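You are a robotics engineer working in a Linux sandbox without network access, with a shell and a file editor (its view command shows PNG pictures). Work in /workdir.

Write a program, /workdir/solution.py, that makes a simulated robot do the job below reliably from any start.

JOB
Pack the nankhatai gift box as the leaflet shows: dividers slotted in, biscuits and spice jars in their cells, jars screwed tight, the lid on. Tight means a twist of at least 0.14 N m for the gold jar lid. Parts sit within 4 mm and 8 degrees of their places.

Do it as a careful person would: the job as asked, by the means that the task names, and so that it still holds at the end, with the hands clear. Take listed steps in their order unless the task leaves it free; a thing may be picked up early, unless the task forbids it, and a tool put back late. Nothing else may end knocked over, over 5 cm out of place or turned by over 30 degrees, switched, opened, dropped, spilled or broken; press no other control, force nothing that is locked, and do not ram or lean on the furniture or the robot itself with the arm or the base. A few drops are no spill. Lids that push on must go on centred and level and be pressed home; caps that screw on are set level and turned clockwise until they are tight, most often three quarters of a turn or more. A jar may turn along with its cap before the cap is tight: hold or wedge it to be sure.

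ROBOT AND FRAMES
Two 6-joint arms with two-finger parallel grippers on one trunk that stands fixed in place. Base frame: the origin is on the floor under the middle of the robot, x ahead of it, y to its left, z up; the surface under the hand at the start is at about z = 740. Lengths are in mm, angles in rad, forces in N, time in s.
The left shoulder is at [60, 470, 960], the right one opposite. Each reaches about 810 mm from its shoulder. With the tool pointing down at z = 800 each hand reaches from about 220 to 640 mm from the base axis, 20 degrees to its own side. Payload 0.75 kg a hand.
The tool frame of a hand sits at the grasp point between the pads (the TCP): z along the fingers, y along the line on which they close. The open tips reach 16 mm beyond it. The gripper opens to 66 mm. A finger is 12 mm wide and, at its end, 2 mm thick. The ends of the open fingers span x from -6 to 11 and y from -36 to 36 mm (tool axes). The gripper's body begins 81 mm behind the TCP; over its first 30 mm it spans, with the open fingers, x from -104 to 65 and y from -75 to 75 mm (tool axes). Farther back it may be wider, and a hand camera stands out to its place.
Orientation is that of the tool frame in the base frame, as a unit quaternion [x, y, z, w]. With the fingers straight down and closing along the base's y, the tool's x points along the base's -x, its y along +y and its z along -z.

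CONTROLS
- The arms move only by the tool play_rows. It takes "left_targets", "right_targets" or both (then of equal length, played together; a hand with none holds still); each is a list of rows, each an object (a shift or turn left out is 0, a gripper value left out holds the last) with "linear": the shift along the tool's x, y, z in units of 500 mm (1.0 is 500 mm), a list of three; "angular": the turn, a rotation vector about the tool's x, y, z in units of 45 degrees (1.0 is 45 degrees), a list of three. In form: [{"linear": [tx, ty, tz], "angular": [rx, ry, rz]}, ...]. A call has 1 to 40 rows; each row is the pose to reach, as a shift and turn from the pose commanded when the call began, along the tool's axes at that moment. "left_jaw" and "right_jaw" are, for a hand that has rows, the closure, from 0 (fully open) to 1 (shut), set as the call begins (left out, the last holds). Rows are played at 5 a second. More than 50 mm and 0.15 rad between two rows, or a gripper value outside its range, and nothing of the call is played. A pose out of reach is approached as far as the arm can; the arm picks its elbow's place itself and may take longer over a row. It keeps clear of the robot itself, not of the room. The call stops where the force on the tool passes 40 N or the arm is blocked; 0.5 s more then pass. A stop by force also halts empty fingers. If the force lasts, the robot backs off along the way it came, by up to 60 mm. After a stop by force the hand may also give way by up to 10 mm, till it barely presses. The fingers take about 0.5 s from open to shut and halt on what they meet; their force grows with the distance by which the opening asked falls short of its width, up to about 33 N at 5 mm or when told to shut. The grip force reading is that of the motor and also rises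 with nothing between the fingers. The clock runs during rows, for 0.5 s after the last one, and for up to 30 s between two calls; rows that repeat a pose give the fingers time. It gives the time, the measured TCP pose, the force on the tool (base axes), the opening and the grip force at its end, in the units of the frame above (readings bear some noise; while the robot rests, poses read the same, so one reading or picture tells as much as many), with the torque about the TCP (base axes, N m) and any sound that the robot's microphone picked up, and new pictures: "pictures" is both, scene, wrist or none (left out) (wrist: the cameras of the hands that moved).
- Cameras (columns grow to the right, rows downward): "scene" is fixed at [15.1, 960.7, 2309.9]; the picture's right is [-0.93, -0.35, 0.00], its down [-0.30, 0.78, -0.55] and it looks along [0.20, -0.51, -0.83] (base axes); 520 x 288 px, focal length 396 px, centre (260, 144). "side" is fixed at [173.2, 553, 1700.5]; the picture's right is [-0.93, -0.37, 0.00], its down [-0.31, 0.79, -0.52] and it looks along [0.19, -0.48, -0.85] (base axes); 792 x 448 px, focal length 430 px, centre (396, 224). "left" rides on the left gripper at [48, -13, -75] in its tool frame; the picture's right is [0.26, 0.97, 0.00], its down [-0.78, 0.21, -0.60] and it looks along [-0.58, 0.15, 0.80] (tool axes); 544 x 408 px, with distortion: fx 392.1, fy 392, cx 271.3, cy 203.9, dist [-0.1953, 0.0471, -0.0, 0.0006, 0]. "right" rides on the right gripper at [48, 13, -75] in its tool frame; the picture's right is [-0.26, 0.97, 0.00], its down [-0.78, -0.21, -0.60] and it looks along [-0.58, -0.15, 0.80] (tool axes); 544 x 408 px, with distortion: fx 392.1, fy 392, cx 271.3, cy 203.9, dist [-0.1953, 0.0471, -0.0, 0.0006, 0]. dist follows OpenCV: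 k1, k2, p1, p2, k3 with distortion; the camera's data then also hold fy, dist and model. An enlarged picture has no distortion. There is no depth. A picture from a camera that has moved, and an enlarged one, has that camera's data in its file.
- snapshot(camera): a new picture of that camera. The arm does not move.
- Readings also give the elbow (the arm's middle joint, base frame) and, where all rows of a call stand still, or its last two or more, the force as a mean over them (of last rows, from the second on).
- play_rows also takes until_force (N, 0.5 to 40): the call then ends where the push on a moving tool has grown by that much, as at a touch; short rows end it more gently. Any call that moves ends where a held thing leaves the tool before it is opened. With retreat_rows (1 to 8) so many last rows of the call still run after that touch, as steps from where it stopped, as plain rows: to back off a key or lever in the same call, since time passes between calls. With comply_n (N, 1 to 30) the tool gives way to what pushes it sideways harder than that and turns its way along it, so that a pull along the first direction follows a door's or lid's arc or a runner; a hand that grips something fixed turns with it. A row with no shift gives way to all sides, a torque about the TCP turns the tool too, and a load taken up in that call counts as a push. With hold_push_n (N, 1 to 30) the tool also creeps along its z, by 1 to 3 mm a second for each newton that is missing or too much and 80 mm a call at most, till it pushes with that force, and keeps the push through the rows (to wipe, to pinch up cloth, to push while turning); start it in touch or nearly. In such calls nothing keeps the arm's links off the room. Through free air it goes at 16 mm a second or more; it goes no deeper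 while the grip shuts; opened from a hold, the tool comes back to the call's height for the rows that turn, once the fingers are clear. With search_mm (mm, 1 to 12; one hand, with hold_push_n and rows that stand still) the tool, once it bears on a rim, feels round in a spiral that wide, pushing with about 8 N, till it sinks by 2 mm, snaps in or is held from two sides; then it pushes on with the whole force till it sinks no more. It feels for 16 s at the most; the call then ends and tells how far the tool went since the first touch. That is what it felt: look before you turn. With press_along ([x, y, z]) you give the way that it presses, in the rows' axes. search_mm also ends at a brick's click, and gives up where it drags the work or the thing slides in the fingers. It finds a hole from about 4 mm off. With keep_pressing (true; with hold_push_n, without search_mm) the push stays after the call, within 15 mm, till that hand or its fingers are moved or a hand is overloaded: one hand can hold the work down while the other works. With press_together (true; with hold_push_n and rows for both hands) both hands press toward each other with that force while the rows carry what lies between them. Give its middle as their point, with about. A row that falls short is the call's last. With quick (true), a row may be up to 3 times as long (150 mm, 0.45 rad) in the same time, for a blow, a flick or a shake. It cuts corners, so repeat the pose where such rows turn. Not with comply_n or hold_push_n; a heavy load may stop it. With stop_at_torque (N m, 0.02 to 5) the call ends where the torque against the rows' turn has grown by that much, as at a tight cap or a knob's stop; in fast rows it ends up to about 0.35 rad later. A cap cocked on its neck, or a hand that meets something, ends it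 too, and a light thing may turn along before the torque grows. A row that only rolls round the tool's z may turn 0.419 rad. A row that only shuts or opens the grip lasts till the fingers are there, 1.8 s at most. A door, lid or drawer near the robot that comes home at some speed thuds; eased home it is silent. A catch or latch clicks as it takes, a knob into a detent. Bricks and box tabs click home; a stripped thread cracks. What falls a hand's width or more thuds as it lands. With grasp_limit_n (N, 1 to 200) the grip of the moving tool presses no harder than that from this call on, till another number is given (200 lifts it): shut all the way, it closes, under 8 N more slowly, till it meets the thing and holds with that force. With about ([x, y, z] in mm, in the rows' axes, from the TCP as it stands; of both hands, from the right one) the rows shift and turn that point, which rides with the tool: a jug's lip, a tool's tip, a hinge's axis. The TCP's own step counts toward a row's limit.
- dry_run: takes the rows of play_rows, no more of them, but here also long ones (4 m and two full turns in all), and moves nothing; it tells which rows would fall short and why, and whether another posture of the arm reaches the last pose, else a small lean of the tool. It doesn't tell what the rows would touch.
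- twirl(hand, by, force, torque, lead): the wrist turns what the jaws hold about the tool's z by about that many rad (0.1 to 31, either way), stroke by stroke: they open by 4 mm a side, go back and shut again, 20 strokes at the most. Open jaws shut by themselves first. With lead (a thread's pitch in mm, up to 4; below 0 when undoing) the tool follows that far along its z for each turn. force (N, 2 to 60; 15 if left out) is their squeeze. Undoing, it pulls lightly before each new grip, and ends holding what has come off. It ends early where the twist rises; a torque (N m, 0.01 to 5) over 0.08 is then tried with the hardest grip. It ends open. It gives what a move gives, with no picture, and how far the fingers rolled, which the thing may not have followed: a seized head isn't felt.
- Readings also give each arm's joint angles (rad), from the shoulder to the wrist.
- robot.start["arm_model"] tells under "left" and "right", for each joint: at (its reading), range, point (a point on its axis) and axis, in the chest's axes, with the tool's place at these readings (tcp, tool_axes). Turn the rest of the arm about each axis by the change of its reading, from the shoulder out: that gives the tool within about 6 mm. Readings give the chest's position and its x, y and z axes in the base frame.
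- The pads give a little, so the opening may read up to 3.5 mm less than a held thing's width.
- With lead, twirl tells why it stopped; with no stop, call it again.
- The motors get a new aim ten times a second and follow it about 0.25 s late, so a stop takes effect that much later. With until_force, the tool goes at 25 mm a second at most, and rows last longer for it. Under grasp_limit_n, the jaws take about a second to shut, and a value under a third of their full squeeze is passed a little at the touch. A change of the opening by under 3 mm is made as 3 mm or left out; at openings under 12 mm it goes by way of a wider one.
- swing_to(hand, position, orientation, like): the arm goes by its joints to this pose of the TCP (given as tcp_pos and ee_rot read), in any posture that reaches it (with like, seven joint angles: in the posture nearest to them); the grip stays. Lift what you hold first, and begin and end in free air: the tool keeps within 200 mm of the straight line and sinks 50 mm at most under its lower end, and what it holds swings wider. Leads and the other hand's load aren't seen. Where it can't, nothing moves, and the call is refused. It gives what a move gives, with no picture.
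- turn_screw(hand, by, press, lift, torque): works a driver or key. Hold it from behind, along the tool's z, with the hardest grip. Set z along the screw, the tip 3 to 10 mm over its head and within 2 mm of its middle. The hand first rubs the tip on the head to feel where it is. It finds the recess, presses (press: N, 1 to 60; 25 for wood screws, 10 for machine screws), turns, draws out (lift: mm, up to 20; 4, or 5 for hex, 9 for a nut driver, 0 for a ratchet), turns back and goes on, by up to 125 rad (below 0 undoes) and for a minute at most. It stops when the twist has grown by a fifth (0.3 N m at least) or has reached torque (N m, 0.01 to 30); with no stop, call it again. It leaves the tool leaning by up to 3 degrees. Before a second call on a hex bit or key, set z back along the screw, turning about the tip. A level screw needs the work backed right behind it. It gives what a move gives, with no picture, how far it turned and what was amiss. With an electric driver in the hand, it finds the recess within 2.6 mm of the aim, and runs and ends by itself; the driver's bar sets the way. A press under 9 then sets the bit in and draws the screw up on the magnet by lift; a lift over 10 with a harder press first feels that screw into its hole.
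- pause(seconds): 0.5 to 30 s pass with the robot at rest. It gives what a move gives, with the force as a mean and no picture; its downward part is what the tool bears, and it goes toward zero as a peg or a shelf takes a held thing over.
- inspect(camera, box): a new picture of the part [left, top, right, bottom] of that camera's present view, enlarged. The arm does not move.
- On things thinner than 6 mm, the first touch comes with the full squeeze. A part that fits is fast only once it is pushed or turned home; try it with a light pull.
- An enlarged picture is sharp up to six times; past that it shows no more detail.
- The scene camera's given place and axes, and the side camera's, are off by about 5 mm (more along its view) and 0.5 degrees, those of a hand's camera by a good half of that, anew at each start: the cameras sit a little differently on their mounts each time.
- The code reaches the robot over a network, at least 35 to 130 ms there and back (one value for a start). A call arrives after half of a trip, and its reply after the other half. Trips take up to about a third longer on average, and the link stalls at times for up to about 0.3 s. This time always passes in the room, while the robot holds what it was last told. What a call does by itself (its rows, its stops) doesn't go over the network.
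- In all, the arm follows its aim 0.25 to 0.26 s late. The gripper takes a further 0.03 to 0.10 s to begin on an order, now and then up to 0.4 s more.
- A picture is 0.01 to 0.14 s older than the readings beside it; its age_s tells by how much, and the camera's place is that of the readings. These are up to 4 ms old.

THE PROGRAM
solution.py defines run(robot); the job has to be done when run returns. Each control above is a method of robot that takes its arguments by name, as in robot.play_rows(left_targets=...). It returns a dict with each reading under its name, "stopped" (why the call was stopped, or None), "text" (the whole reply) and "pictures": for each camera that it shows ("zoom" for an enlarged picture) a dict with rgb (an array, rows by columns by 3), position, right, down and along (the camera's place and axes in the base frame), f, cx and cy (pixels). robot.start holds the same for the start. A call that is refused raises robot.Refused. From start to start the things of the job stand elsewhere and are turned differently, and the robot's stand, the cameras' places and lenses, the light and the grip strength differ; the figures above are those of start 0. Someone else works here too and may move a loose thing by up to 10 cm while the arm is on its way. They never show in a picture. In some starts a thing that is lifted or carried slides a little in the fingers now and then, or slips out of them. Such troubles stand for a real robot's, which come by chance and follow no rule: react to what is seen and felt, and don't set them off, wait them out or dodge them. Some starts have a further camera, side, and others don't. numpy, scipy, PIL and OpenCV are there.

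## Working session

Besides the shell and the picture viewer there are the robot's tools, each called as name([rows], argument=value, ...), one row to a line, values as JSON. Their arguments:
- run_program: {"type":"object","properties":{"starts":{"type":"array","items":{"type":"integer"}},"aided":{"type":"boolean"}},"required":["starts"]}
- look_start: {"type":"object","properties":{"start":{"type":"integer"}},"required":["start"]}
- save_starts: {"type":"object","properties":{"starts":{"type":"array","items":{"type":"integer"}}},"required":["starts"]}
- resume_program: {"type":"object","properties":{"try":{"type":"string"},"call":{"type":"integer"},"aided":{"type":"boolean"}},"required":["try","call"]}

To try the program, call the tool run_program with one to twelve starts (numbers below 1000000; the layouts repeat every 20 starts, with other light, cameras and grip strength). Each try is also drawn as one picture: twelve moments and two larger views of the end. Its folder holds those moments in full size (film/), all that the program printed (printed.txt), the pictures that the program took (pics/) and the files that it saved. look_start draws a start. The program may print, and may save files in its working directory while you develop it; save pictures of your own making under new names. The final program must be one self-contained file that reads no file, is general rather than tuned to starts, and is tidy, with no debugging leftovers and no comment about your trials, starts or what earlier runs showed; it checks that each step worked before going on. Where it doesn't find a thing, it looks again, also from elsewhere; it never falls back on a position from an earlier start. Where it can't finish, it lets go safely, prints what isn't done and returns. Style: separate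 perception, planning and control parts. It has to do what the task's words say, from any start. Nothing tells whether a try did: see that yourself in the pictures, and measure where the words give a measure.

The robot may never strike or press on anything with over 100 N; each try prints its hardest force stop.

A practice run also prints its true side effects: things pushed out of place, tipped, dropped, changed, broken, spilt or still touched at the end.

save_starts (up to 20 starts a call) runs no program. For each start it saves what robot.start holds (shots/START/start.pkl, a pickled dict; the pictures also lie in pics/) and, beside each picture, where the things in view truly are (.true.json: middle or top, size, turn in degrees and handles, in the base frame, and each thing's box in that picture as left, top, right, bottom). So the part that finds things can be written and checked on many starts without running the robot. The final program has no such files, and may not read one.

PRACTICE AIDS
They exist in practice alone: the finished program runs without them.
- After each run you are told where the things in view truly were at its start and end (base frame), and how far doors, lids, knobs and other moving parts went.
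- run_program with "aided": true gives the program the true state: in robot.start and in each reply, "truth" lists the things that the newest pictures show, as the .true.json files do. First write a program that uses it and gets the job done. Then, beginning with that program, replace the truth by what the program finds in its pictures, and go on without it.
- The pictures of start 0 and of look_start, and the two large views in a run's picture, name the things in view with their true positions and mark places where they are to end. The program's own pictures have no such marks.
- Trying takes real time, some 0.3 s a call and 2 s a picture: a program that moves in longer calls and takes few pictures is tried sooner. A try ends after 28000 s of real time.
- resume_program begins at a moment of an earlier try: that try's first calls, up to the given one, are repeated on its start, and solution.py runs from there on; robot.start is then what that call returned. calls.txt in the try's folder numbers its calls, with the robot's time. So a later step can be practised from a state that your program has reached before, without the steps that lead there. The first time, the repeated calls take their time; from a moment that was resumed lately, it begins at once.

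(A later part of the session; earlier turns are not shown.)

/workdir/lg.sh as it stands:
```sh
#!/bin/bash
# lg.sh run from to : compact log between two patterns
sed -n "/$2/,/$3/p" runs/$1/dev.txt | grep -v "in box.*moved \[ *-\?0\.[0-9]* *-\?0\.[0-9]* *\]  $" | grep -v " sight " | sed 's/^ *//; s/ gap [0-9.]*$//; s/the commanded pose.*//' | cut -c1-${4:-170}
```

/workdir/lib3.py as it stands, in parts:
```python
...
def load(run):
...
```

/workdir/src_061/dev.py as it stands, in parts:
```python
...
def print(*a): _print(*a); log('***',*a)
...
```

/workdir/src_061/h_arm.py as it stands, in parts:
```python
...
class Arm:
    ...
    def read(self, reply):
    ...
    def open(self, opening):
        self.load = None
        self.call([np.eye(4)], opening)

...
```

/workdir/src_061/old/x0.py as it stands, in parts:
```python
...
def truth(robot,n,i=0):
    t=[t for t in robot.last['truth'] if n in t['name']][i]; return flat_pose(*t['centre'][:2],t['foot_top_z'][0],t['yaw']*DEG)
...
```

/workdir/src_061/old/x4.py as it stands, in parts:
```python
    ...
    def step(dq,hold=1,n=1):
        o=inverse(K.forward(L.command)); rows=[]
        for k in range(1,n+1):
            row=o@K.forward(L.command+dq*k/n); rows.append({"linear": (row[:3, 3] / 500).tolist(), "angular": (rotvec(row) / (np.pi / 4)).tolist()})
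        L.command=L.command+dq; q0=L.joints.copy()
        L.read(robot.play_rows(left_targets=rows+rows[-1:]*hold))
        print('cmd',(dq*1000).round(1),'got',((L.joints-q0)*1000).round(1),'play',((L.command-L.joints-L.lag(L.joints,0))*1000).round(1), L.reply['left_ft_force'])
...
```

```bash
cd /workdir && cat src/d_find.py src/e_calib.py; cat show.py
```

```text
# =============================================================================
# Perception: finding things on the table
# =============================================================================

WORK_AREA = np.array([[180.0, -680.0], [820.0, 680.0]])
UPRIGHT = [8, 8, 1.5, 0.003, 0.003, 0.15]
LEANING = [8, 8, 5, 0.2, 0.2, 0.2]
ANY_WAY = [12, 12, 10, 0.3, 0.3, 0.3]


class TopView:
    """An area seen from straight above at one height, put together from pictures."""

    def __init__(self, pictures, height, area=WORK_AREA, step=2.0):
        self.step = step
        xs, ys = (np.arange(low, high, step) for low, high in area.T)
        self.points = np.stack(np.broadcast_arrays(xs[:, None], ys[None], height), -1)
        total, weights = np.zeros(self.points.shape, np.float32), np.zeros(self.points.shape[:2], np.float32)
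        for picture in pictures:
            pixels = picture.project(self.points)
            steepness = unit(picture.camera[:3, 3] - self.points)[..., 2]
            weight = (picture.shows(pixels) & (steepness > 0.45)) * steepness ** 5
            total += sample(picture.tones, pixels) * weight[..., None]
            weights += weight
        self.tones, self.seen = total / np.maximum(weights, 1e-6)[..., None], (weights > 0).astype(np.float32)

    def stencil(self, radius):
        """Offsets (x, y) of the cells of a square stencil."""
        line = np.arange(-(radius // self.step), radius // self.step + 1) * self.step
        return np.stack(np.broadcast_arrays(line[:, None], line[None]), -1)

    def mean(self, values, mask, least=0.4):
        """The mean of the values under the mask, at each place; nan where too little is seen."""
        mask = mask.astype(np.float32) / mask.sum()
        total, seen = (cv2.filter2D(v, -1, mask, borderType=cv2.BORDER_CONSTANT)
                       for v in (values.astype(np.float32) * self.seen, self.seen))
        return np.where(seen > least, total / np.maximum(seen, least), np.nan)

    def peaks(self, scores, yaws, least, apart):
        """Poses at the local maxima of the scores (one map for each yaw), the best first."""
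        scores = np.nan_to_num(scores, nan=-9)
        score = scores.max(0)
        top = ndimage.maximum_filter(score, int(2 * apart / self.step) + 1)
        cells = sorted(map(tuple, np.argwhere((score >= top) & (score > least))), key=lambda cell: -score[cell])
        return [flat_pose(*self.points[cell], yaws[scores[:, cell[0], cell[1]].argmax()]) for cell in cells]

    def patches(self, mask, least):
        """The points of each patch of the mask with at least this area, the largest first."""
        labels, count = ndimage.label(ndimage.binary_opening(mask & (self.seen > 0), iterations=2))
        sizes = np.bincount(labels.ravel())[1:] * self.step ** 2
        return [self.points[labels == index + 1] for index in np.argsort(-sizes) if sizes[index] > least]


def area_around(point, radius):
    return point[:2] + np.array([[-radius], [radius]])


def disc_spots(view, colour):
    """Where a disc of this colour stands out."""
    like, away = colour.likeness(view.tones), norm(view.stencil(40))
    around = np.nan_to_num(view.mean(like, (away > 29) & (away < 39), 0.1))
    return view.peaks([view.mean(like, away < 18) - around], [0.0], 0.25, 30)


def bar_spots(view, colour, length):
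    """Where a thin bar of this colour stands out."""
    like, offsets, yaws, scores = colour.likeness(view.tones), view.stencil(110), np.arange(0, 180, 3) * DEG, []
    for yaw in yaws:
        along, across = np.moveaxis(abs(offsets @ rot_z(yaw)[:2, :2]), -1, 0)
        bar = (along < length / 2) & (across < 3)
        around = (along < length / 2 + 12) & (across < 22) & ((across > 14) | (along > length / 2))
        scores.append(view.mean(like, bar) - view.mean(like, around))
    return view.peaks(scores, yaws, 0.15, 12)


def frame_spots(view, values, outer, inner):
    """Where a rectangular frame stands out in these values."""
    offsets, yaws, scores = view.stencil(norm(outer + 30)), np.arange(0, 180, 6) * DEG, []
    for yaw in yaws:
        local = abs(offsets @ rot_z(yaw)[:2, :2])
        beyond, within = (local - outer).max(-1), (local - inner).max(-1)
        frame, inside, outside = (view.mean(values, mask) for mask in (
            (beyond < 0) & (within > 0), within < -18, (beyond > 15) & (beyond < 30)))
        scores.append(frame - np.maximum(inside, outside))
    return view.peaks(scores, yaws, 0.05, 40)[:3]


def best_fit(pictures, outline, guesses, spread, reaches, blocks=()):
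    fits = [fit_outline(pictures, outline, guess, spread, reaches, blocks) for guess in guesses]
    merits = [fit.merit / (1 + ((fit.pose - guess)[2, 3] / 25) ** 2) for fit, guess in zip(fits, guesses)]
    return fits[int(np.argmax(merits))] if fits else None


def search_box(picture, spread, like):
    """The box, wherever the picture shows it, facing about like this pose; or None."""
    view = TopView([picture], TABLE + BOX_RIM, step=2.5)
    guesses = [spot @ flat_pose(0, 0, -BOX_RIM, quarter) for quarter in (0, np.pi / 2)
               for spot in frame_spots(view, view.tones[..., 1], BOX_OUTER, BOX_INNER)]
    guesses = [facing_like(guess, like) for guess in guesses]
    fit = best_fit([picture], box_outline, guesses, spread, (16, 12, 8, 5, 3, 2))
    return fit if fit and fit.good(0.4, 60) else None


def fit_box(picture, spread, guess):
    """The empty box near a rough guess, or None. A wall may catch on a wrong edge, so starts from around are tried."""
    fit = fit_outline([picture], box_outline, guess, spread, (30, 20, 12, 6, 3, 2))
    if not fit.good(0.6, 80):
        fit = search_box(picture, spread, guess)
    steps = np.kron([[1], [-1]], np.diag([7, 7, 12, 0.04, 0.04, 0.04]))
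    for _ in range(2):
        if fit and fit.share < 0.9:
            others = [fit_outline([picture], box_outline, fit.pose @ nudged(np.eye(4), step), spread, (14, 8, 5, 3, 2))
                      for step in steps]
            fit = max([fit] + others, key=lambda candidate: candidate.merit)
    return fit if fit and fit.good(0.6, 80) else None


def floor_colours(picture, box):
    """The colours of the empty box's white floor."""
    pixels = picture.project(apply(box, grid(range(-60, 61, 10), range(-55, 56, 10), [BOX_FLOOR])))
    return sample(picture.rgb, pixels[None])[0][picture.shows(pixels)]


def cast_of(whites):
    """A camera's colour cast and brightness, from those of these colours of a white thing that aren't overexposed."""
    peaks = whites.max(1)
    return np.median(tones(whites[peaks <= max(245, np.percentile(peaks, 1))]), 0) - WHITE


def spots_of(shape, colour, pictures, area):
    """Rough poses of the middles of things that may have this shape and colour."""
    view = TopView(pictures, TABLE + 0.75 * MAT + shape.middle, area)
    if shape is LID:
        return frame_spots(view, colour.likeness(view.tones), LID_HALF, LID_WINDOW)
    return bar_spots(view, colour, shape.length) if shape.is_strip else disc_spots(view, colour)


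def clearest(pictures, point, count):
    """The pictures that show the surroundings of this point best."""
    around = point + 22 * RADIAL[::4]
    worth = [picture.shows(picture.project(around)).mean() ** 3 * unit(picture.camera[:3, 3] - point)[2]
             for picture in pictures]
    return [pictures[index] for index in np.argsort(worth)[::-1][:count] if worth[index] > 0.05]


def fit_fallen(pictures, shape, spot, blocks):
    """The pose of a part that lies near this spot, any way round. A divider may slope down from something."""
    foot, reaches = pose(-shape.middle * EZ), (14, 9, 5, 3, 2)
    if not shape.is_strip:
        lean = pose(rotation=rot_y(-0.2 * (shape.turns > 1)))
        guesses = spot @ flat_pose(0, 0, 0, np.arange(0, 360, 30) * DEG) @ lean @ foot
        return best_fit(pictures, shape.outline, guesses, ANY_WAY, reaches, blocks)
    slopes = np.arange(-2, 3) * 0.2
    guesses = spot @ foot @ pose(np.outer(abs(slopes) * shape.length / 2, EZ), rot_y(slopes))
    fits = [fit_outline(pictures, shape.outline, guess, ANY_WAY, reaches, blocks) for guess in guesses]
    along, yaw = grid(range(-40, 41, 8), (0, np.pi)).T
    guesses = max(fits, key=lambda fit: fit.merit).pose @ flat_pose(along, 0, 0, yaw)
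    return best_fit(pictures, shape.outline, guesses, ANY_WAY, reaches, blocks)


def fit_resting(pictures, shape, spot, supports, blocks):
    """The pose of a thing whose middle is near this spot. It stands at one of these heights unless it plainly leans."""
    if shape.is_fallen:
        return fit_fallen(pictures, shape, spot, blocks)
    foot, reaches = pose(-shape.middle * EZ), (10, 6, 3, 2)
    if shape in DIVIDERS:
        guess = spot @ foot
        for way in (0.7 * EY, EX):
            guesses = [guess @ pose(shift * way) for shift in (0, -3, 3, -6, 6, -9, 9, -13, 13, -17, 17)]
            fit = best_fit(pictures, shape.outline, guesses, UPRIGHT, reaches[1:], blocks)
            guess = fit.pose
        return fit
    spots = [spot @ flat_pose(0, 0, 0, yaw * DEG) for yaw in {4: (0, 30, 60), 2: (0, 90)}.get(shape.turns, (0,))]
    leans = [0 * EX] + ([] if shape is LID else list(0.28 * RADIAL[::8]))
    guesses = [nudged(at, np.r_[0, 0, 0, lean]) @ foot for at in spots for lean in leans]
    leaning = best_fit(pictures, shape.outline, guesses, LEANING, reaches, blocks)
    guesses = [flat_pose(*at[:2, 3], height, yaw_of(at))
               for at in spots + [leaning.pose @ inverse(foot)] for height in supports]
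    upright = best_fit(pictures, shape.outline, guesses, UPRIGHT, reaches, blocks)
    is_astride = len(supports) > 1 and tilt_of(leaning.pose) > MAT / (2 * CASE_RADIUS)
    return leaning if leaning.merit > (1.05 if is_astride else 1.3) * upright.merit else upright


def squared_up(picture, jar):
    """A capped jar's pose, turned so that the edges in its glass and its filling run along its sides."""
    line, eye = np.arange(-23.5, 23.6, 0.5), picture.camera[:3, 3]
    square = grid(line, line, [JAR_SHOULDER - 1]).reshape(len(line), -1, 3)
    near_sides = (abs(line[1:-1, None]) > 15) & (abs(line) < 21)

    def straightness(at):
        points = apply(at, square)
        pixels, total = picture.project(points), 0.0
        seen, values = picture.shows(pixels), sample(picture.tones, pixels)
        for height in jar[2, 3] + CAP_TIGHT + np.array([0, CAP_TOP]):
            passing = points + (eye - points) * (height - points[..., 2:]) / (eye[2] - points[..., 2:])
            seen &= norm(passing[..., :2] - jar[:2, 3]) > CAP_RADIUS + 1.5
        for rows, mask in ((values, seen), (values.swapaxes(0, 1), seen.T)):
            steps, counts = rows[2:] - rows[:-2], mask[2:] & mask[:-2] & near_sides
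            steps *= (counts / (norm(steps) + 0.05))[..., None]
            total += (norm(steps.sum(1)) ** 2 / (counts.sum(1) + 10)).sum()
        return total

    return max(jar @ flat_pose(0, 0, 0, np.array(sorted(range(-24, 25), key=abs)) * DEG), key=straightness)


def block_around(points, height):
    """The smallest block on the table that holds these points."""
    centre, size, angle = cv2.minAreaRect(points[:, :2].astype(np.float32))
    return Block(flat_pose(*centre, TABLE + height / 2, angle * DEG), np.r_[np.add(size, 3), height] / 2)


def find_surroundings(pictures, box):
    """The table's edges (as half planes), and blocks for the mats and the leaflet."""
    view = TopView(pictures, TABLE + 3)
    wood = np.vstack(view.patches(TABLE_TOP.likeness(view.tones) > 0.3, 6000) + [box_blocks(box)[0].faces(300)])
    edges = ConvexHull(wood[:, :2]).equations
    beyond, free = beyond_table(edges, view.points), box_blocks(box)[0].aside(view.points) > 5
    blocks = []
    for colour, height, overhang in ((MATS[0], MAT, 30), (MATS[1], MAT, 0), (PAPER, 300, -10)):
        patches = view.patches(free & (beyond < overhang) & (colour.likeness(view.tones) > 0.3), 1500)
        if patches:
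            near = [patch for patch in patches if norm(patch.mean(0) - patches[0].mean(0)) < 250]
            blocks.append(block_around(np.vstack(near), height))
            free &= blocks[-1].aside(view.points) > 15
    return edges, blocks


def beyond_table(edges, points):
    return (points[..., :2] @ edges[:, :2].T + edges[:, 2]).max(-1)


# =============================================================================
# Perception: where a hand truly is
# =============================================================================

class HandModel:
    """Turns a hand's readings into its true pose and that of its camera.

    The errors are: an offset in each joint, a shift and turn of the whole arm, and a
    shift and turn of the camera on its mount. They are fitted to pictures of the box.
    """
    SPREAD = np.r_[np.array([1.2, 0.8, 0.8, 3, 1.2, 2.5]) * DEG, [4] * 3, [0.4 * DEG] * 3, [3] * 3, [0.3 * DEG] * 3]

    def __init__(self, kinematics, reading, shot):
        self.kinematics = kinematics
        self.given_mount = inverse(reading) @ camera_reading(shot)
        self.pivot = pose((420, 0, TABLE))
        self.set_errors(np.zeros(len(self.SPREAD)))

    def set_errors(self, errors):
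        self.errors = errors
        values = errors * self.SPREAD
        self.offsets = values[:6]
        self.base = nudged(self.pivot, values[6:12]) @ inverse(self.pivot)
        self.mount = nudged(self.given_mount, values[12:])

    def tool(self, joints):
        return self.base @ self.kinematics.forward(joints + self.offsets)

    def joints(self, tool):
        return self.kinematics.inverse(inverse(self.base) @ tool, least_bend=0.1) - self.offsets


def camera_reading(shot):
    return pose(shot["position"], orthonormal(np.stack([shot["right"], shot["down"], shot["along"]], 1)))


class Calibration:
    """Fits both hands' errors, and the box's place, to sightings of the box while it stands still."""
    FLOOR = np.diag(np.r_[[0.25] * 3, [0.07 * DEG] * 3] ** 2)

    def __init__(self, models, box, surprise):
        self.models = models
        self.surprise = surprise    # by how much one sighting may raise the cost
        self.sightings = []
        self.cost = 0.0
        self.use(np.r_[np.zeros(len(models) * len(HandModel.SPREAD)), box[:2, 3], yaw_of(box) * 100])

    def use(self, unknowns):
        self.unknowns = unknowns
        for model, errors in zip(self.models, np.split(unknowns[:-3], len(self.models))):
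            model.set_errors(errors)
        self.box = flat_pose(*unknowns[-3:-1], TABLE, unknowns[-1] / 100)

    def residuals(self, unknowns):
        self.use(unknowns)
        misfit = np.array([whitening @ difference(model.tool(joints) @ model.mount @ seen, self.box)
                           for model, joints, seen, whitening in self.sightings])
        return np.r_[(misfit / (1 + (norm(misfit)[:, None] / 8) ** 2) ** 0.25).ravel(), unknowns[:-3]]

    def add(self, model, joints, picture, fit):
        """Takes in a sighting, unless it disagrees with those before it."""
        covariance = np.linalg.inv(fit.information + np.diag([1e-3] * 3 + [10] * 3)) * 2 + self.FLOOR
        whitening = np.linalg.cholesky(np.linalg.inv(covariance)).T
        self.sightings.append((model, joints, inverse(picture.camera) @ fit.pose, whitening))
        before = self.unknowns
        result = least_squares(self.residuals, before, x_scale="jac", max_nfev=12)
        agrees = 2 * result.cost - self.cost < self.surprise
        if agrees:
            self.cost = 2 * result.cost
        else:
            self.sightings.pop()
        self.use(result.x if agrees else before)
        return agrees
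from lib4 import *
r=sys.argv[1]; R=raw(int(r) if r.isdigit() else r); ns=[int(x) for x in sys.argv[2:]]
sheet([overlay(getpic(R[n]),1.5 if len(ns)<=4 else 1) for n in ns],2 if len(ns)<=4 else 3)
```

```bash
cd /workdir && python3 - <<'E'
import pickle
f=open('runs/061_start439/truth.pkl','rb')
for i in range(60): n,t=pickle.load(f)
print(n); 
for x in t[:3]: print(x)
E
./lg.sh 061_start421 "STEP" "STEP [4-6] " 200 | head -120
```

```text
60
{'name': 'gift box', 'centre': [362.0, 38.0, 753.0], 'size': [212.0, 197.0, 27.0], 'yaw': -90.0, 'tilt': 0, 'foot_top_z': [740.0, 767.0]}
{'name': 'long divider', 'centre': [334.0, 38.0, 756.0], 'size': [192.0, 3.0, 21.0], 'yaw': -90.0, 'tilt': 0, 'foot_top_z': [746.0, 767.0]}
{'name': 'long divider', 'centre': [391.0, 38.0, 756.0], 'size': [192.0, 3.0, 21.0], 'yaw': -90.0, 'tilt': 0, 'foot_top_z': [746.0, 767.0]}
STEP 1 long divider in its place call 124 t 217 real 508
SLIDE right [494.8 -84.4] -92 -> [320. -50.] -100 18
p60 box 266/318 w0.71 [-0.1 -0.2 0.4 0.0 0.0 -0.1] 
p61 box 26/28 w0.00 [-0.0 -0.1 0.1 0.0 -0.0 -0.1] BAD
p62 box 268/315 w0.73 [-0.4 -0.4 0.1 -0.0 0.1 -0.0] 
p63 box 31/35 w0.00 [0.0 0.6 0.2 0.0 -0.0 -0.1] 
move c133 [-0.8 0.2 0.6 0.2 -0.2 0.2] e1.08 tilt 0
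shut c134 7.8 [-0.1 0.0 -0.2 0.1 0.0 -0.1]
move c138 [-1.3 -0.8 -3.3 -0.7 0.4 -0.3] e1.77 tilt 0
p64 box 256/293 w0.81 [-0.2 0.3 1.2 -0.1 -0.0 -0.5] 
locate left long divider [486.9 183.4 747.8]
p65 resting 90/97 [-0.4 0.3 0.5 0.0 -0.0 -0.1] z 748.3
p66 refit long divider 107/111 [-0.4 0.0 0.8 -0.1 0.1 0.0] 
move c146 [2.3 -1.2 1.2 -0.2 -0.1 -0.2] e1.35 tilt 0
move c147 [-0.3 1.1 -0.5 -0.2 -0.1 -0.1] e1.37 tilt 0
shut c148 1.9 [-0.1 0.1 -0.3 0.0 -0.0 0.0]
move c149 [-2.0 1.9 -5.8 0.6 0.7 0.2] e1.36 tilt 0
p67 held 18/18 18/18 18/18 18/18 [-0.0 0.0 -0.0 -0.0 -0.0 0.0] 
p67 box 60/60 w0.66 [0.2 -0.2 0.3 0.0 -0.0 0.1] 
move c152 [0.3 0.7 -2.6 0.4 0.2 -0.2] e1.03 tilt 0
move c153 [0.7 0.7 -2.4 0.6 0.0 0.2] e1.02 tilt 0
move c154 [0.3 0.1 -0.2 -0.0 0.0 -0.0] e1.04 tilt 0
move c155 [0.3 -1.3 4.7 -0.7 -0.2 0.0] e1.05 tilt 0
move c156 [0.4 -1.8 5.5 -0.9 -0.4 0.0] e1.06 tilt 0
press 8 [-0.8 0.0 0.7 -0.3 -0.2 0.0] [2.1, -4.1, 9.2]
press 8 [-0.5 -0.1 0.5 -0.2 -0.3 0.0] [0.6, -1.0, 16.8]
lower 0.5 [-0.4 -0.2 0.5 -0.2 -0.3 0.0]
p68 box 334/350 w0.92 [-0.5 -0.3 -0.1 0.0 0.0 -0.4] 
STEP 0 long divider in its place call 163 t 319 real 776
locate left long divider [526.7 180.9 748.4]
p69 resting 107/111 [-2.7 1.0 -0.2 -0.0 -0.0 0.2] z 748.2
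p70 refit long divider 119/122 [-0.8 0.1 0.8 0.0 0.2 -0.1] 
move c168 [-0.4 -0.7 0.4 -0.0 0.2 0.1] e1.27 tilt 6
move c169 [0.6 -0.6 0.7 -0.1 -0.3 -0.2] e1.28 tilt 6
shut c170 1.6 [-0.1 0.1 -0.3 -0.0 0.0 0.0]
move c171 [-2.8 1.5 -6.3 0.4 0.8 0.0] e1.28 tilt 6
p71 held 23/26 23/26 23/26 23/26 [0.0 0.0 0.0 -0.0 -0.0 0.0] 
p71 box 87/91 w0.58 [0.1 0.1 0.5 -0.0 -0.0 -0.1] 
move c174 [-0.5 1.6 -1.2 -0.1 0.1 0.0] e1.03 tilt 6
move c175 [-0.3 1.7 -0.6 0.3 0.3 0.0] e1.01 tilt 6
move c176 [1.9 -0.4 2.0 -0.1 -0.2 -0.1] e1.00 tilt 6
move c177 [2.1 -2.3 1.6 -0.5 -0.2 0.6] e1.01 tilt 6
move c178 [2.2 -2.6 6.5 -0.8 -0.3 0.5] e1.02 tilt 6
wiggle [2.1 -3.0 6.6 -0.6 -0.4 0.4]
move c180 [2.1 -3.1 6.4 -0.7 -0.6 0.6] e1.02 tilt 6
lower inf [2.7 -3.5 6.7 -0.7 -0.6 0.6]
*** The long divider has caught on something.
p72 held 24/26 24/26 24/26 24/26 [0.0 -0.1 0.0 -0.0 -0.0 -0.1] 
p72 box 88/90 w0.71 [0.4 -1.0 0.4 0.0 -0.0 -0.1] 
move c185 [-0.2 0.9 -2.2 0.4 0.2 0.1] e1.00 tilt 6
move c186 [-0.4 0.6 -1.9 0.3 0.2 -0.2] e0.99 tilt 6
move c187 [-0.0 -2.4 3.3 -0.5 0.1 -0.1] e1.00 tilt 6
move c188 [0.6 -2.4 6.4 -0.8 -0.3 -0.1] e1.01 tilt 6
wiggle [0.9 -3.1 6.6 -0.6 -0.3 -0.0]
move c190 [1.0 -3.3 6.3 -0.8 -0.4 0.1] e1.00 tilt 6
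lower inf [1.2 -3.7 6.8 -0.8 -0.4 0.1]
*** The long divider has caught on something.
p73 held 23/26 22/25 22/25 22/25 [0.0 0.0 0.0 -0.0 -0.0 -0.0] 
p73 box 89/91 w0.71 [1.1 0.1 0.4 0.0 -0.1 -0.4] 
move c195 [0.4 -0.5 2.2 -0.1 -0.0 0.4] e0.99 tilt 6
move c196 [-0.1 -2.1 1.4 -0.4 -0.0 -0.0] e0.99 tilt 6
move c197 [0.1 -2.5 6.2 -0.6 -0.0 -0.0] e0.99 tilt 6
wiggle [1.2 -4.3 6.9 -1.0 -0.6 -0.4]
move c199 [1.2 -4.3 6.3 -0.7 -0.4 -0.3] e0.99 tilt 6
lower inf [1.2 -4.6 6.7 -0.7 -0.4 -0.3]
*** The long divider has caught on something.
p74 held 23/26 22/25 22/25 22/25 [0.0 0.1 0.0 -0.0 -0.0 -0.0] 
p74 box 88/90 w0.71 [2.2 -0.9 0.6 0.0 -0.0 0.1] 
move c204 [1.1 -1.4 1.8 -0.3 -0.1 -0.1] e0.97 tilt 6
move c205 [0.9 -1.2 1.8 -0.1 -0.1 0.2] e0.96 tilt 6
move c206 [0.1 0.7 -1.6 0.1 -0.1 0.0] e0.98 tilt 6
move c207 [-0.5 0.5 1.8 0.1 0.1 0.1] e0.98 tilt 6
move c208 [0.0 -0.0 5.0 -0.1 -0.1 0.1] e0.99 tilt 6
press 8 [-2.1 2.3 0.2 0.4 0.3 -0.5] [4.6, -5.7, 12.5]
press 8 [-2.0 2.3 0.1 0.3 0.2 -0.4] [0.6, -1.8, 17.5]
lower -0.1 [-2.3 2.4 -0.1 0.3 0.2 -0.4]
p75 box 392/499 w0.64 [-2.1 3.6 -0.1 0.0 -0.0 -0.8] 
p75 in box long divider 70/94 [-0.5 -1.7 3.7 0.0 0.4 -0.0] moved [ 0.7 -1.7]  OFF
p76 box 340/398 w0.73 [-0.2 -0.5 0.3 -0.1 -0.1 0.0] 
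p76 in box long divider 89/94 [0.3 -1.5 3.1 0.0 0.1 0.1] moved [-0.  -0.8]  OFF
p77 box 329/408 w0.68 [-0.2 0.1 0.5 -0.0 0.1 -0.1] 
STEP 3 short divider in its place call 219 t 423 real 976
locate left short divider [565.6 178.  750. ]
p78 resting 98/102 [-3.2 2.5 -1.4 0.0 -0.0 0.2] z 748.6
p79 refit short divider 96/99 [-0.0 0.0 0.7 -0.1 0.1 -0.1] 
move c224 [0.9 0.0 -0.5 -0.3 -0.0 0.1] e0.88 tilt 6
move c225 [1.9 -0.2 2.2 -0.5 -0.4 -0.0] e0.89 tilt 6
shut c226 1.6 [-0.8 -0.3 -0.9 0.1 0.1 -0.0]
move c227 [-2.7 2.8 -8.0 0.8 1.0 0.1] e0.88 tilt 6
p80 held 17/21 17/21 17/21 17/21 [0.0 0.0 0.0 -0.0 0.0 0.0] 
p80 box 155/180 w0.78 [-0.1 0.1 0.5 0.0 0.0 0.0] 
move c230 [0.4 0.6 0.7 -0.4 0.0 0.0] e1.11 tilt 6
move c231 [-0.9 1.5 -0.7 0.4 0.3 -0.1] e1.11 tilt 6
move c232 [0.3 0.4 1.5 0.1 0.1 -0.1] e1.11 tilt 6
press 8 [0.3 0.5 1.2 0.2 0.1 0.1] [-3.8, 5.7, 16.2]
press 8 [0.3 0.5 1.2 0.2 -0.1 0.2] [-2.9, 4.9, 16.5]
lower 1.2 [0.3 0.6 1.2 0.2 -0.1 0.2]
p81 box 414/531 w0.62 [1.0 0.4 -0.0 -0.1 0.0 0.0] 
STEP 2 short divider in its place call 239 t 468 real 1072
locate left short divider [605.1 175.4 750. ]
p82 resting 98/102 [-3.3 3.0 -1.7 0.0 -0.0 0.3] z 748.3
p83 refit short divider 114/116 [-0.4 0.0 0.9 0.1 0.1 -0.1] 
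move c244 [-0.9 -0.0 -1.9 0.1 0.3 0.3] e0.84 tilt 12
move c245 [0.8 -0.4 3.0 0.0 -0.3 -0.4] e0.84 tilt 12
shut c246 1.6 [-0.7 -0.2 -1.9 -0.5 0.1 0.3]
move c247 [-2.6 0.7 -8.8 0.1 0.7 0.0] e0.85 tilt 13
p84 held 20/26 20/26 20/26 20/26 [-0.0 -0.0 -0.0 0.0 0.0 -0.0] 
p84 box 237/270 w0.79 [-0.4 0.8 0.5 -0.0 0.0 -0.0] 
move c250 [0.4 -0.8 -0.3 -0.4 0.1 0.2] e1.00 tilt 12
move c251 [0.1 -0.4 0.8 -0.1 0.1 0.3] e1.00 tilt 12
move c252 [0.2 0.0 1.5 0.1 0.2 0.3] e1.00 tilt 12
press 8 [0.2 -0.2 1.3 0.1 0.2 0.3] [2.1, -5.9, 17.5]
press 8 [0.2 -0.2 1.3 0.1 0.2 0.4] [0.3, 2.4, 18.6]
lower 1.2 [0.2 0.2 1.2 0.1 0.2 0.4]
p85 box 482/636 w0.65 [0.6 0.1 0.2 -0.1 -0.0 -0.0] 
STEP 4 saffron jar in its place call 259 t 508 real 1131
STEP 5 pistachio jar in its place call 282 t 541 real 1165
locate left pistachio jar [367.2  89.6 749. ]
p90 resting 82/92 [-4.3 1.1 0.8 -0.0 -0.1 91.1] z 749.9
p91 refit pistachio jar 67/86 [-0.7 -0.1 0.4 -0.1 0.2 0.4] 
```

```bash
cd /workdir && ./lg.sh 061_start439 "STEP [23] " "STEP [4-6] " 200 | head -150
```

```text
STEP 3 short divider in its place call 143 t 300 real 882
locate left short divider [568.6 296.5 747.4]
p53 resting 98/102 [-3.0 0.1 0.8 -0.0 -0.0 0.0] z 748.1
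p54 refit short divider 84/99 [0.1 0.0 0.5 -0.1 -0.0 -0.1] 
move c148 [0.6 -0.8 -0.3 -0.1 -0.1 0.1] e1.17 tilt 0
move c149 [1.1 -0.2 0.0 -0.1 -0.1 -0.0] e1.17 tilt 0
shut c150 1.4 [-0.2 0.1 -0.5 0.0 0.2 0.0]
move c151 [-0.8 2.0 -4.6 0.2 0.7 0.1] e1.15 tilt 0
p55 held 15/19 16/20 16/20 15/20 [-0.0 -0.3 0.0 -0.0 -0.0 -0.1] 
p55 box 145/155 w0.89 [0.5 0.1 -0.6 0.1 0.0 -0.1] 
move c154 [-0.4 -0.1 -0.8 0.3 0.1 0.0] e1.36 tilt 0
move c155 [-0.7 -0.1 -1.4 0.1 0.2 0.0] e1.37 tilt 0
move c156 [-0.3 -1.0 5.8 -0.2 0.1 -0.0] e1.37 tilt 0
press 8 [-0.1 -1.0 5.8 -0.2 0.0 -0.0] [0.9, -2.0, 19.1]
press 8 [-0.0 -1.0 5.8 -0.2 0.0 -0.0] [1.6, -2.0, 19.5]
lower 5.8 [-0.0 -1.1 5.8 -0.2 0.0 -0.0]
p56 box 445/587 w0.60 [-0.2 -0.6 0.1 -0.2 0.1 0.1] 
STEP 2 short divider in its place call 163 t 356 real 1030
locate left short divider [609.6 295.7 746.5]
p57 resting 98/102 [-3.7 1.0 1.6 0.0 0.0 -0.1] z 748.2
p58 refit short divider 87/116 [0.3 -0.0 0.8 0.1 -0.1 0.1] 
move c168 [-2.6 -0.6 -2.1 0.2 0.8 -0.4] e0.99 tilt 6
move c169 [2.3 -0.5 2.2 -0.1 -0.6 0.1] e0.99 tilt 6
shut c170 1.4 [-0.1 -0.1 -0.2 -0.0 0.0 0.1]
move c171 [-1.2 1.7 -4.0 0.2 0.3 0.4] e0.99 tilt 6
p59 held 20/26 20/27 20/27 20/27 [0.0 -0.0 0.0 -0.0 -0.0 -0.0] 
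p59 box 229/289 w0.71 [0.2 0.4 0.5 -0.2 0.1 0.0] 
move c174 [-0.2 1.1 -0.4 0.1 0.1 0.2] e1.26 tilt 6
move c175 [0.9 0.3 -0.8 0.1 -0.0 0.2] e1.25 tilt 6
move c176 [1.9 -1.4 4.2 -0.5 -0.4 0.4] e1.26 tilt 6
move c177 [2.6 -2.5 9.6 -0.7 -0.6 0.3] e1.26 tilt 6
wiggle [2.8 -3.0 6.9 -0.6 -0.5 0.5]
move c179 [3.2 -3.4 9.5 -0.7 -0.6 0.6] e1.25 tilt 6
lower inf [3.5 -3.3 9.9 -0.7 -0.6 0.6]
*** The short divider has caught on something.
p60 held 19/26 21/26 21/26 21/26 [0.0 -0.1 0.0 -0.0 -0.0 -0.1] 
p60 box 233/296 w0.71 [1.4 -1.9 0.2 0.2 -0.0 0.2] 
move c184 [-0.2 1.1 -1.4 0.3 0.2 0.2] e1.24 tilt 6
move c185 [0.3 -0.2 -1.0 -0.1 -0.1 -0.2] e1.24 tilt 6
move c186 [0.4 0.3 1.8 -0.2 -0.2 -0.2] e1.25 tilt 6
move c187 [0.5 -1.4 9.4 -0.3 -0.5 -0.1] e1.25 tilt 6
wiggle [1.0 -2.3 6.9 -0.2 -0.4 -0.1]
move c189 [1.2 -2.6 9.3 -0.5 -0.5 -0.1] e1.24 tilt 6
lower inf [1.4 -2.9 9.6 -0.5 -0.5 -0.1]
*** The short divider has caught on something.
p61 held 20/26 20/26 20/26 20/26 [0.0 0.0 0.0 -0.0 -0.0 0.0] 
p61 box 231/292 w0.69 [0.7 -1.1 0.2 -0.1 0.1 -0.1] 
move c194 [0.7 0.5 -2.1 0.0 -0.1 0.0] e1.23 tilt 6
move c195 [0.0 -0.4 -0.8 -0.1 0.2 0.2] e1.23 tilt 6
move c196 [1.1 -0.7 4.0 -0.4 -0.4 -0.4] e1.24 tilt 6
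move c197 [1.6 -2.5 9.5 -0.5 -0.6 -0.3] e1.24 tilt 6
wiggle [1.7 -3.0 6.8 -0.7 -0.5 -0.1]
move c199 [2.0 -3.4 9.7 -0.8 -0.5 -0.1] e1.23 tilt 6
lower inf [2.2 -3.9 10.0 -0.8 -0.5 -0.1]
*** The short divider has caught on something.
p62 held 19/26 19/25 19/25 19/25 [0.0 -0.0 0.0 -0.0 -0.0 -0.0] 
p62 box 219/284 w0.68 [1.3 -2.1 0.0 -0.0 -0.0 0.4] 
move c204 [0.1 0.8 0.2 0.3 0.0 -0.1] e1.21 tilt 6
move c205 [0.4 -0.5 1.7 0.1 0.1 0.0] e1.21 tilt 6
move c206 [1.6 -3.0 9.5 -0.6 -0.3 0.1] e1.21 tilt 6
wiggle [1.3 -2.9 7.0 -0.6 -0.5 -0.1]
move c208 [1.4 -3.1 9.5 -0.7 -0.5 -0.1] e1.22 tilt 6
lower inf [1.7 -3.5 9.8 -0.7 -0.5 -0.1]
*** The short divider has caught on something.
p63 held 19/26 21/27 21/27 21/27 [0.0 -0.0 0.0 -0.0 -0.0 -0.0] 
p63 box 244/299 w0.74 [1.1 -1.8 0.2 0.1 0.1 0.3] 
move c213 [0.1 1.2 -2.1 0.3 0.0 -0.1] e1.20 tilt 6
move c214 [0.3 1.1 -1.6 0.1 0.1 0.4] e1.20 tilt 6
move c215 [0.2 -1.0 0.9 -0.1 0.2 -0.5] e1.19 tilt 6
move c216 [-0.4 0.4 -0.1 0.3 -0.1 0.4] e1.20 tilt 6
move c217 [0.7 -1.3 9.5 -0.3 -0.3 -0.0] e1.20 tilt 6
wiggle [1.3 -2.7 7.0 -1.0 -0.5 0.0]
move c219 [1.4 -3.0 9.4 -0.8 -0.5 -0.1] e1.20 tilt 6
lower inf [1.6 -3.5 9.8 -0.8 -0.5 -0.1]
*** The short divider has caught on something.
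p64 held 20/26 21/27 21/27 21/27 [0.0 0.0 0.0 -0.0 -0.0 -0.0] 
p64 box 238/298 w0.72 [1.0 -1.7 -0.1 -0.1 0.0 0.1] 
move c224 [0.4 -0.5 1.5 -0.2 -0.2 -0.1] e1.18 tilt 6
move c225 [0.9 0.5 -0.8 0.5 0.1 0.1] e1.18 tilt 6
move c226 [1.9 -1.3 9.8 -0.3 -0.3 0.1] e1.18 tilt 6
wiggle [2.0 -1.7 6.7 -0.1 -0.1 0.4]
move c228 [2.2 -1.9 9.4 -0.4 -0.3 0.4] e1.18 tilt 6
lower inf [2.4 -1.8 9.6 -0.4 -0.3 0.4]
*** The short divider has caught on something.
*** Trouble: the short divider won't go in.
wiggle [1.7 -0.5 2.1 -0.3 -0.2 0.4]
p65 box 440/590 w0.58 [-0.2 0.2 0.7 0.1 0.2 -0.1] 
STEP 2 short divider in its place call 242 t 514 real 1243
locate left short divider [608.4 295.8 751.4]
p66 resting 98/102 [-0.8 -1.0 -3.2 0.0 -0.0 -0.4] z 748.2
p67 refit short divider 97/115 [0.6 -0.0 1.0 0.0 -0.6 0.3] 
move c247 [0.1 -1.3 0.5 -0.1 0.2 -0.2] e0.99 tilt 6
move c248 [0.2 1.3 -0.4 0.2 -0.2 -0.0] e1.00 tilt 6
shut c249 1.4 [-0.4 0.1 -0.4 0.0 0.2 -0.1]
move c250 [-2.9 0.4 -4.2 -0.0 0.7 0.3] e1.00 tilt 6
p68 held 20/25 20/25 18/24 20/25 [-0.0 -0.0 -0.0 -0.0 -0.0 -0.0] 
p68 box 216/272 w0.70 [0.1 -0.3 0.5 -0.0 -0.1 0.0] 
move c253 [0.1 2.0 -1.6 0.2 0.4 0.4] e1.19 tilt 6
move c254 [0.1 -0.5 -0.2 0.1 -0.0 -0.1] e1.18 tilt 6
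move c255 [2.1 -2.1 4.4 -0.5 -0.6 -0.1] e1.19 tilt 6
move c256 [2.8 -2.7 9.5 -0.6 -0.6 -0.3] e1.19 tilt 6
wiggle [2.2 -2.7 7.0 -0.8 -0.5 -0.2]
move c258 [2.5 -3.1 9.7 -0.9 -0.6 -0.2] e1.19 tilt 6
lower inf [2.7 -3.6 10.1 -0.9 -0.6 -0.2]
*** The short divider has caught on something.
p69 held 19/25 19/25 19/25 19/25 [0.0 -0.1 0.0 -0.0 -0.0 -0.1] 
p69 box 218/278 w0.71 [1.1 -2.3 0.2 0.1 -0.0 0.3] 
move c263 [-0.6 -0.0 -1.4 -0.1 -0.0 -0.3] e1.17 tilt 6
move c264 [0.2 -0.3 0.0 0.3 0.1 0.2] e1.16 tilt 6
move c265 [1.9 -3.0 9.4 -0.5 -0.4 0.1] e1.16 tilt 6
wiggle [1.8 -3.7 7.0 -0.5 -0.3 0.1]
move c267 [2.0 -3.7 9.5 -0.5 -0.4 0.1] e1.16 tilt 6
lower inf [2.2 -3.9 9.8 -0.5 -0.4 0.1]
*** The short divider has caught on something.
p70 held 19/25 19/25 19/25 17/23 [0.0 0.0 0.0 -0.0 -0.0 -0.0] 
p70 box 222/285 w0.69 [1.6 -3.5 0.2 0.1 -0.0 0.7] BAD
p71 box 410/573 w0.61 [1.9 -4.1 0.3 0.1 0.2 0.7] 
p72 held 18/25 19/25 19/25 19/25 [-0.0 0.0 -0.0 -0.0 0.0 0.0] 
p72 box 202/263 w0.69 [-0.4 0.4 0.1 0.0 0.0 -0.0] 
move c278 [0.8 0.4 -0.8 0.1 0.1 0.2] e1.13 tilt 6
move c279 [-0.6 -0.4 0.6 -0.1 -0.0 -0.2] e1.14 tilt 6
move c280 [-0.2 -0.8 3.3 -0.3 -0.2 0.1] e1.14 tilt 6
press 8 [-0.0 -0.3 1.2 -0.0 -0.2 0.4] [-0.9, 0.0, 13.7]
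press 8 [-0.0 -0.3 1.2 -0.0 -0.2 0.4] [0.0, -0.9, 16.5]
lower 1.3 [0.1 0.0 1.3 -0.0 -0.2 0.4]
p73 box 477/694 w0.58 [-0.1 0.1 0.3 0.1 0.3 -0.0] 
STEP 5 pistachio jar in its place call 287 t 613 real 1384
```

```bash
cd /workdir && python3 - <<'E'
import glob,re,collections
for d in sorted(glob.glob('runs/0[456]*/dev.txt')):
    L=open(d).read().split('\n'); step=''
    out=[]
    for i,l in enumerate(L):
        if l.startswith('STEP'): step=' '.join(l.split()[2:4])
        if 'has caught' in l:
            m=[x for x in L[i-3:i] if 'lower' in x]
            if m: out.append(step[:7]+' '+' '.join(m[-1].split()[1:5]))
    if out: print(d[5:-8],'|'.join(out))
E
```

```text
040_start168 long di inf [2.3 -2.0 19.1
040_start171 saffron 4.7 [-0.8 -2.1 4.7
040_start172 long di inf [1.7 -2.6 6.6
040_start173 lid on 2.4 [2.1 -1.1 2.4
040_start179 cocoa b inf [2.2 -0.1 12.4
046_start201 short d inf [-0.0 -3.2 6.7|short d inf [3.3 -3.3 9.8|short d inf [2.6 -4.0 9.9|short d inf [4.6 4.8 16.2|short d inf [4.6 4.3 16.2|short d inf [4.0 3.7 15.9|short d inf [2.5 4.8 15.6|lid on 3.1 [-1.9 0.3 3.1|lid on 2.0 [-0.3 1.7 2.0
046_start203 long di inf [3.2 -4.4 9.7|cardamo 13.2 [0.2 0.7 13.2
046_start204 pistach 8.6 [0.2 -0.4 8.6|cardamo 14.1 [-0.1 0.7 14.1
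046_start210 pistach 4.9 [-0.7 -0.5 4.9
046_start211 lid on 5.7 [3.0 -2.1 5.7
046_start217 long di inf [1.5 -3.1 18.6|lid on 4.9 [0.8 -2.0 4.9|lid on 3.2 [1.1 -1.5 3.2|lid on 3.2 [1.4 -0.3 3.2|lid on 4.4 [-0.9 0.2 4.4|lid on 6.8 [-1.2 -3.1 6.8|lid on 7.9 [-0.7 -2.6 7.9|lid on 5.9 [-2.0 -2.7 5.9
056_start300 short d inf [4.6 -2.5 19.8
056_start302 short d inf [3.3 -3.3 21.9
056_start307 lid on 4.9 [-0.9 0.7 4.9
056_start308 short d inf [3.2 -4.5 13.5|cardamo 13.6 [-0.3 1.1 13.6
056_start314 clove j 8.9 [2.6 -1.3 8.9
056_start318 cocoa b 14.1 [0.4 1.1 14.1
061_start421 long di inf [2.7 -3.5 6.7|long di inf [1.2 -3.7 6.8|long di inf [1.2 -4.6 6.7
061_start422 long di inf [2.8 -2.5 6.6
061_start427 lid on 5.5 [0.9 -0.8 5.5|lid on 5.3 [-1.7 0.7 5.3
061_start439 short d inf [3.5 -3.3 9.9|short d inf [1.4 -2.9 9.6|short d inf [2.2 -3.9 10.0|short d inf [1.7 -3.5 9.8|short d inf [1.6 -3.5 9.8|short d inf [2.4 -1.8 9.6|short d inf [2.7 -3.6 10.1|short d inf [2.2 -3.9 9.8
```

```bash
cd /workdir && python3 - <<'E'
from PIL import Image,ImageDraw
import glob
ns='249 251 262 264 266 269 271 277 361 363 366 380 382 385 387 393'.split()
im=Image.new('RGB',(408*4,306*4))
for i,n in enumerate(ns):
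    p=Image.open(glob.glob('runs/062_start441/pics/%s_*.png'%n)[0]).resize((408,306)); ImageDraw.Draw(p).text((5,5),n,fill='white'); im.paste(p,(408*(i%4),306*(i//4)))
im.save('v/o.png')
E
```

```text
(no output)
```

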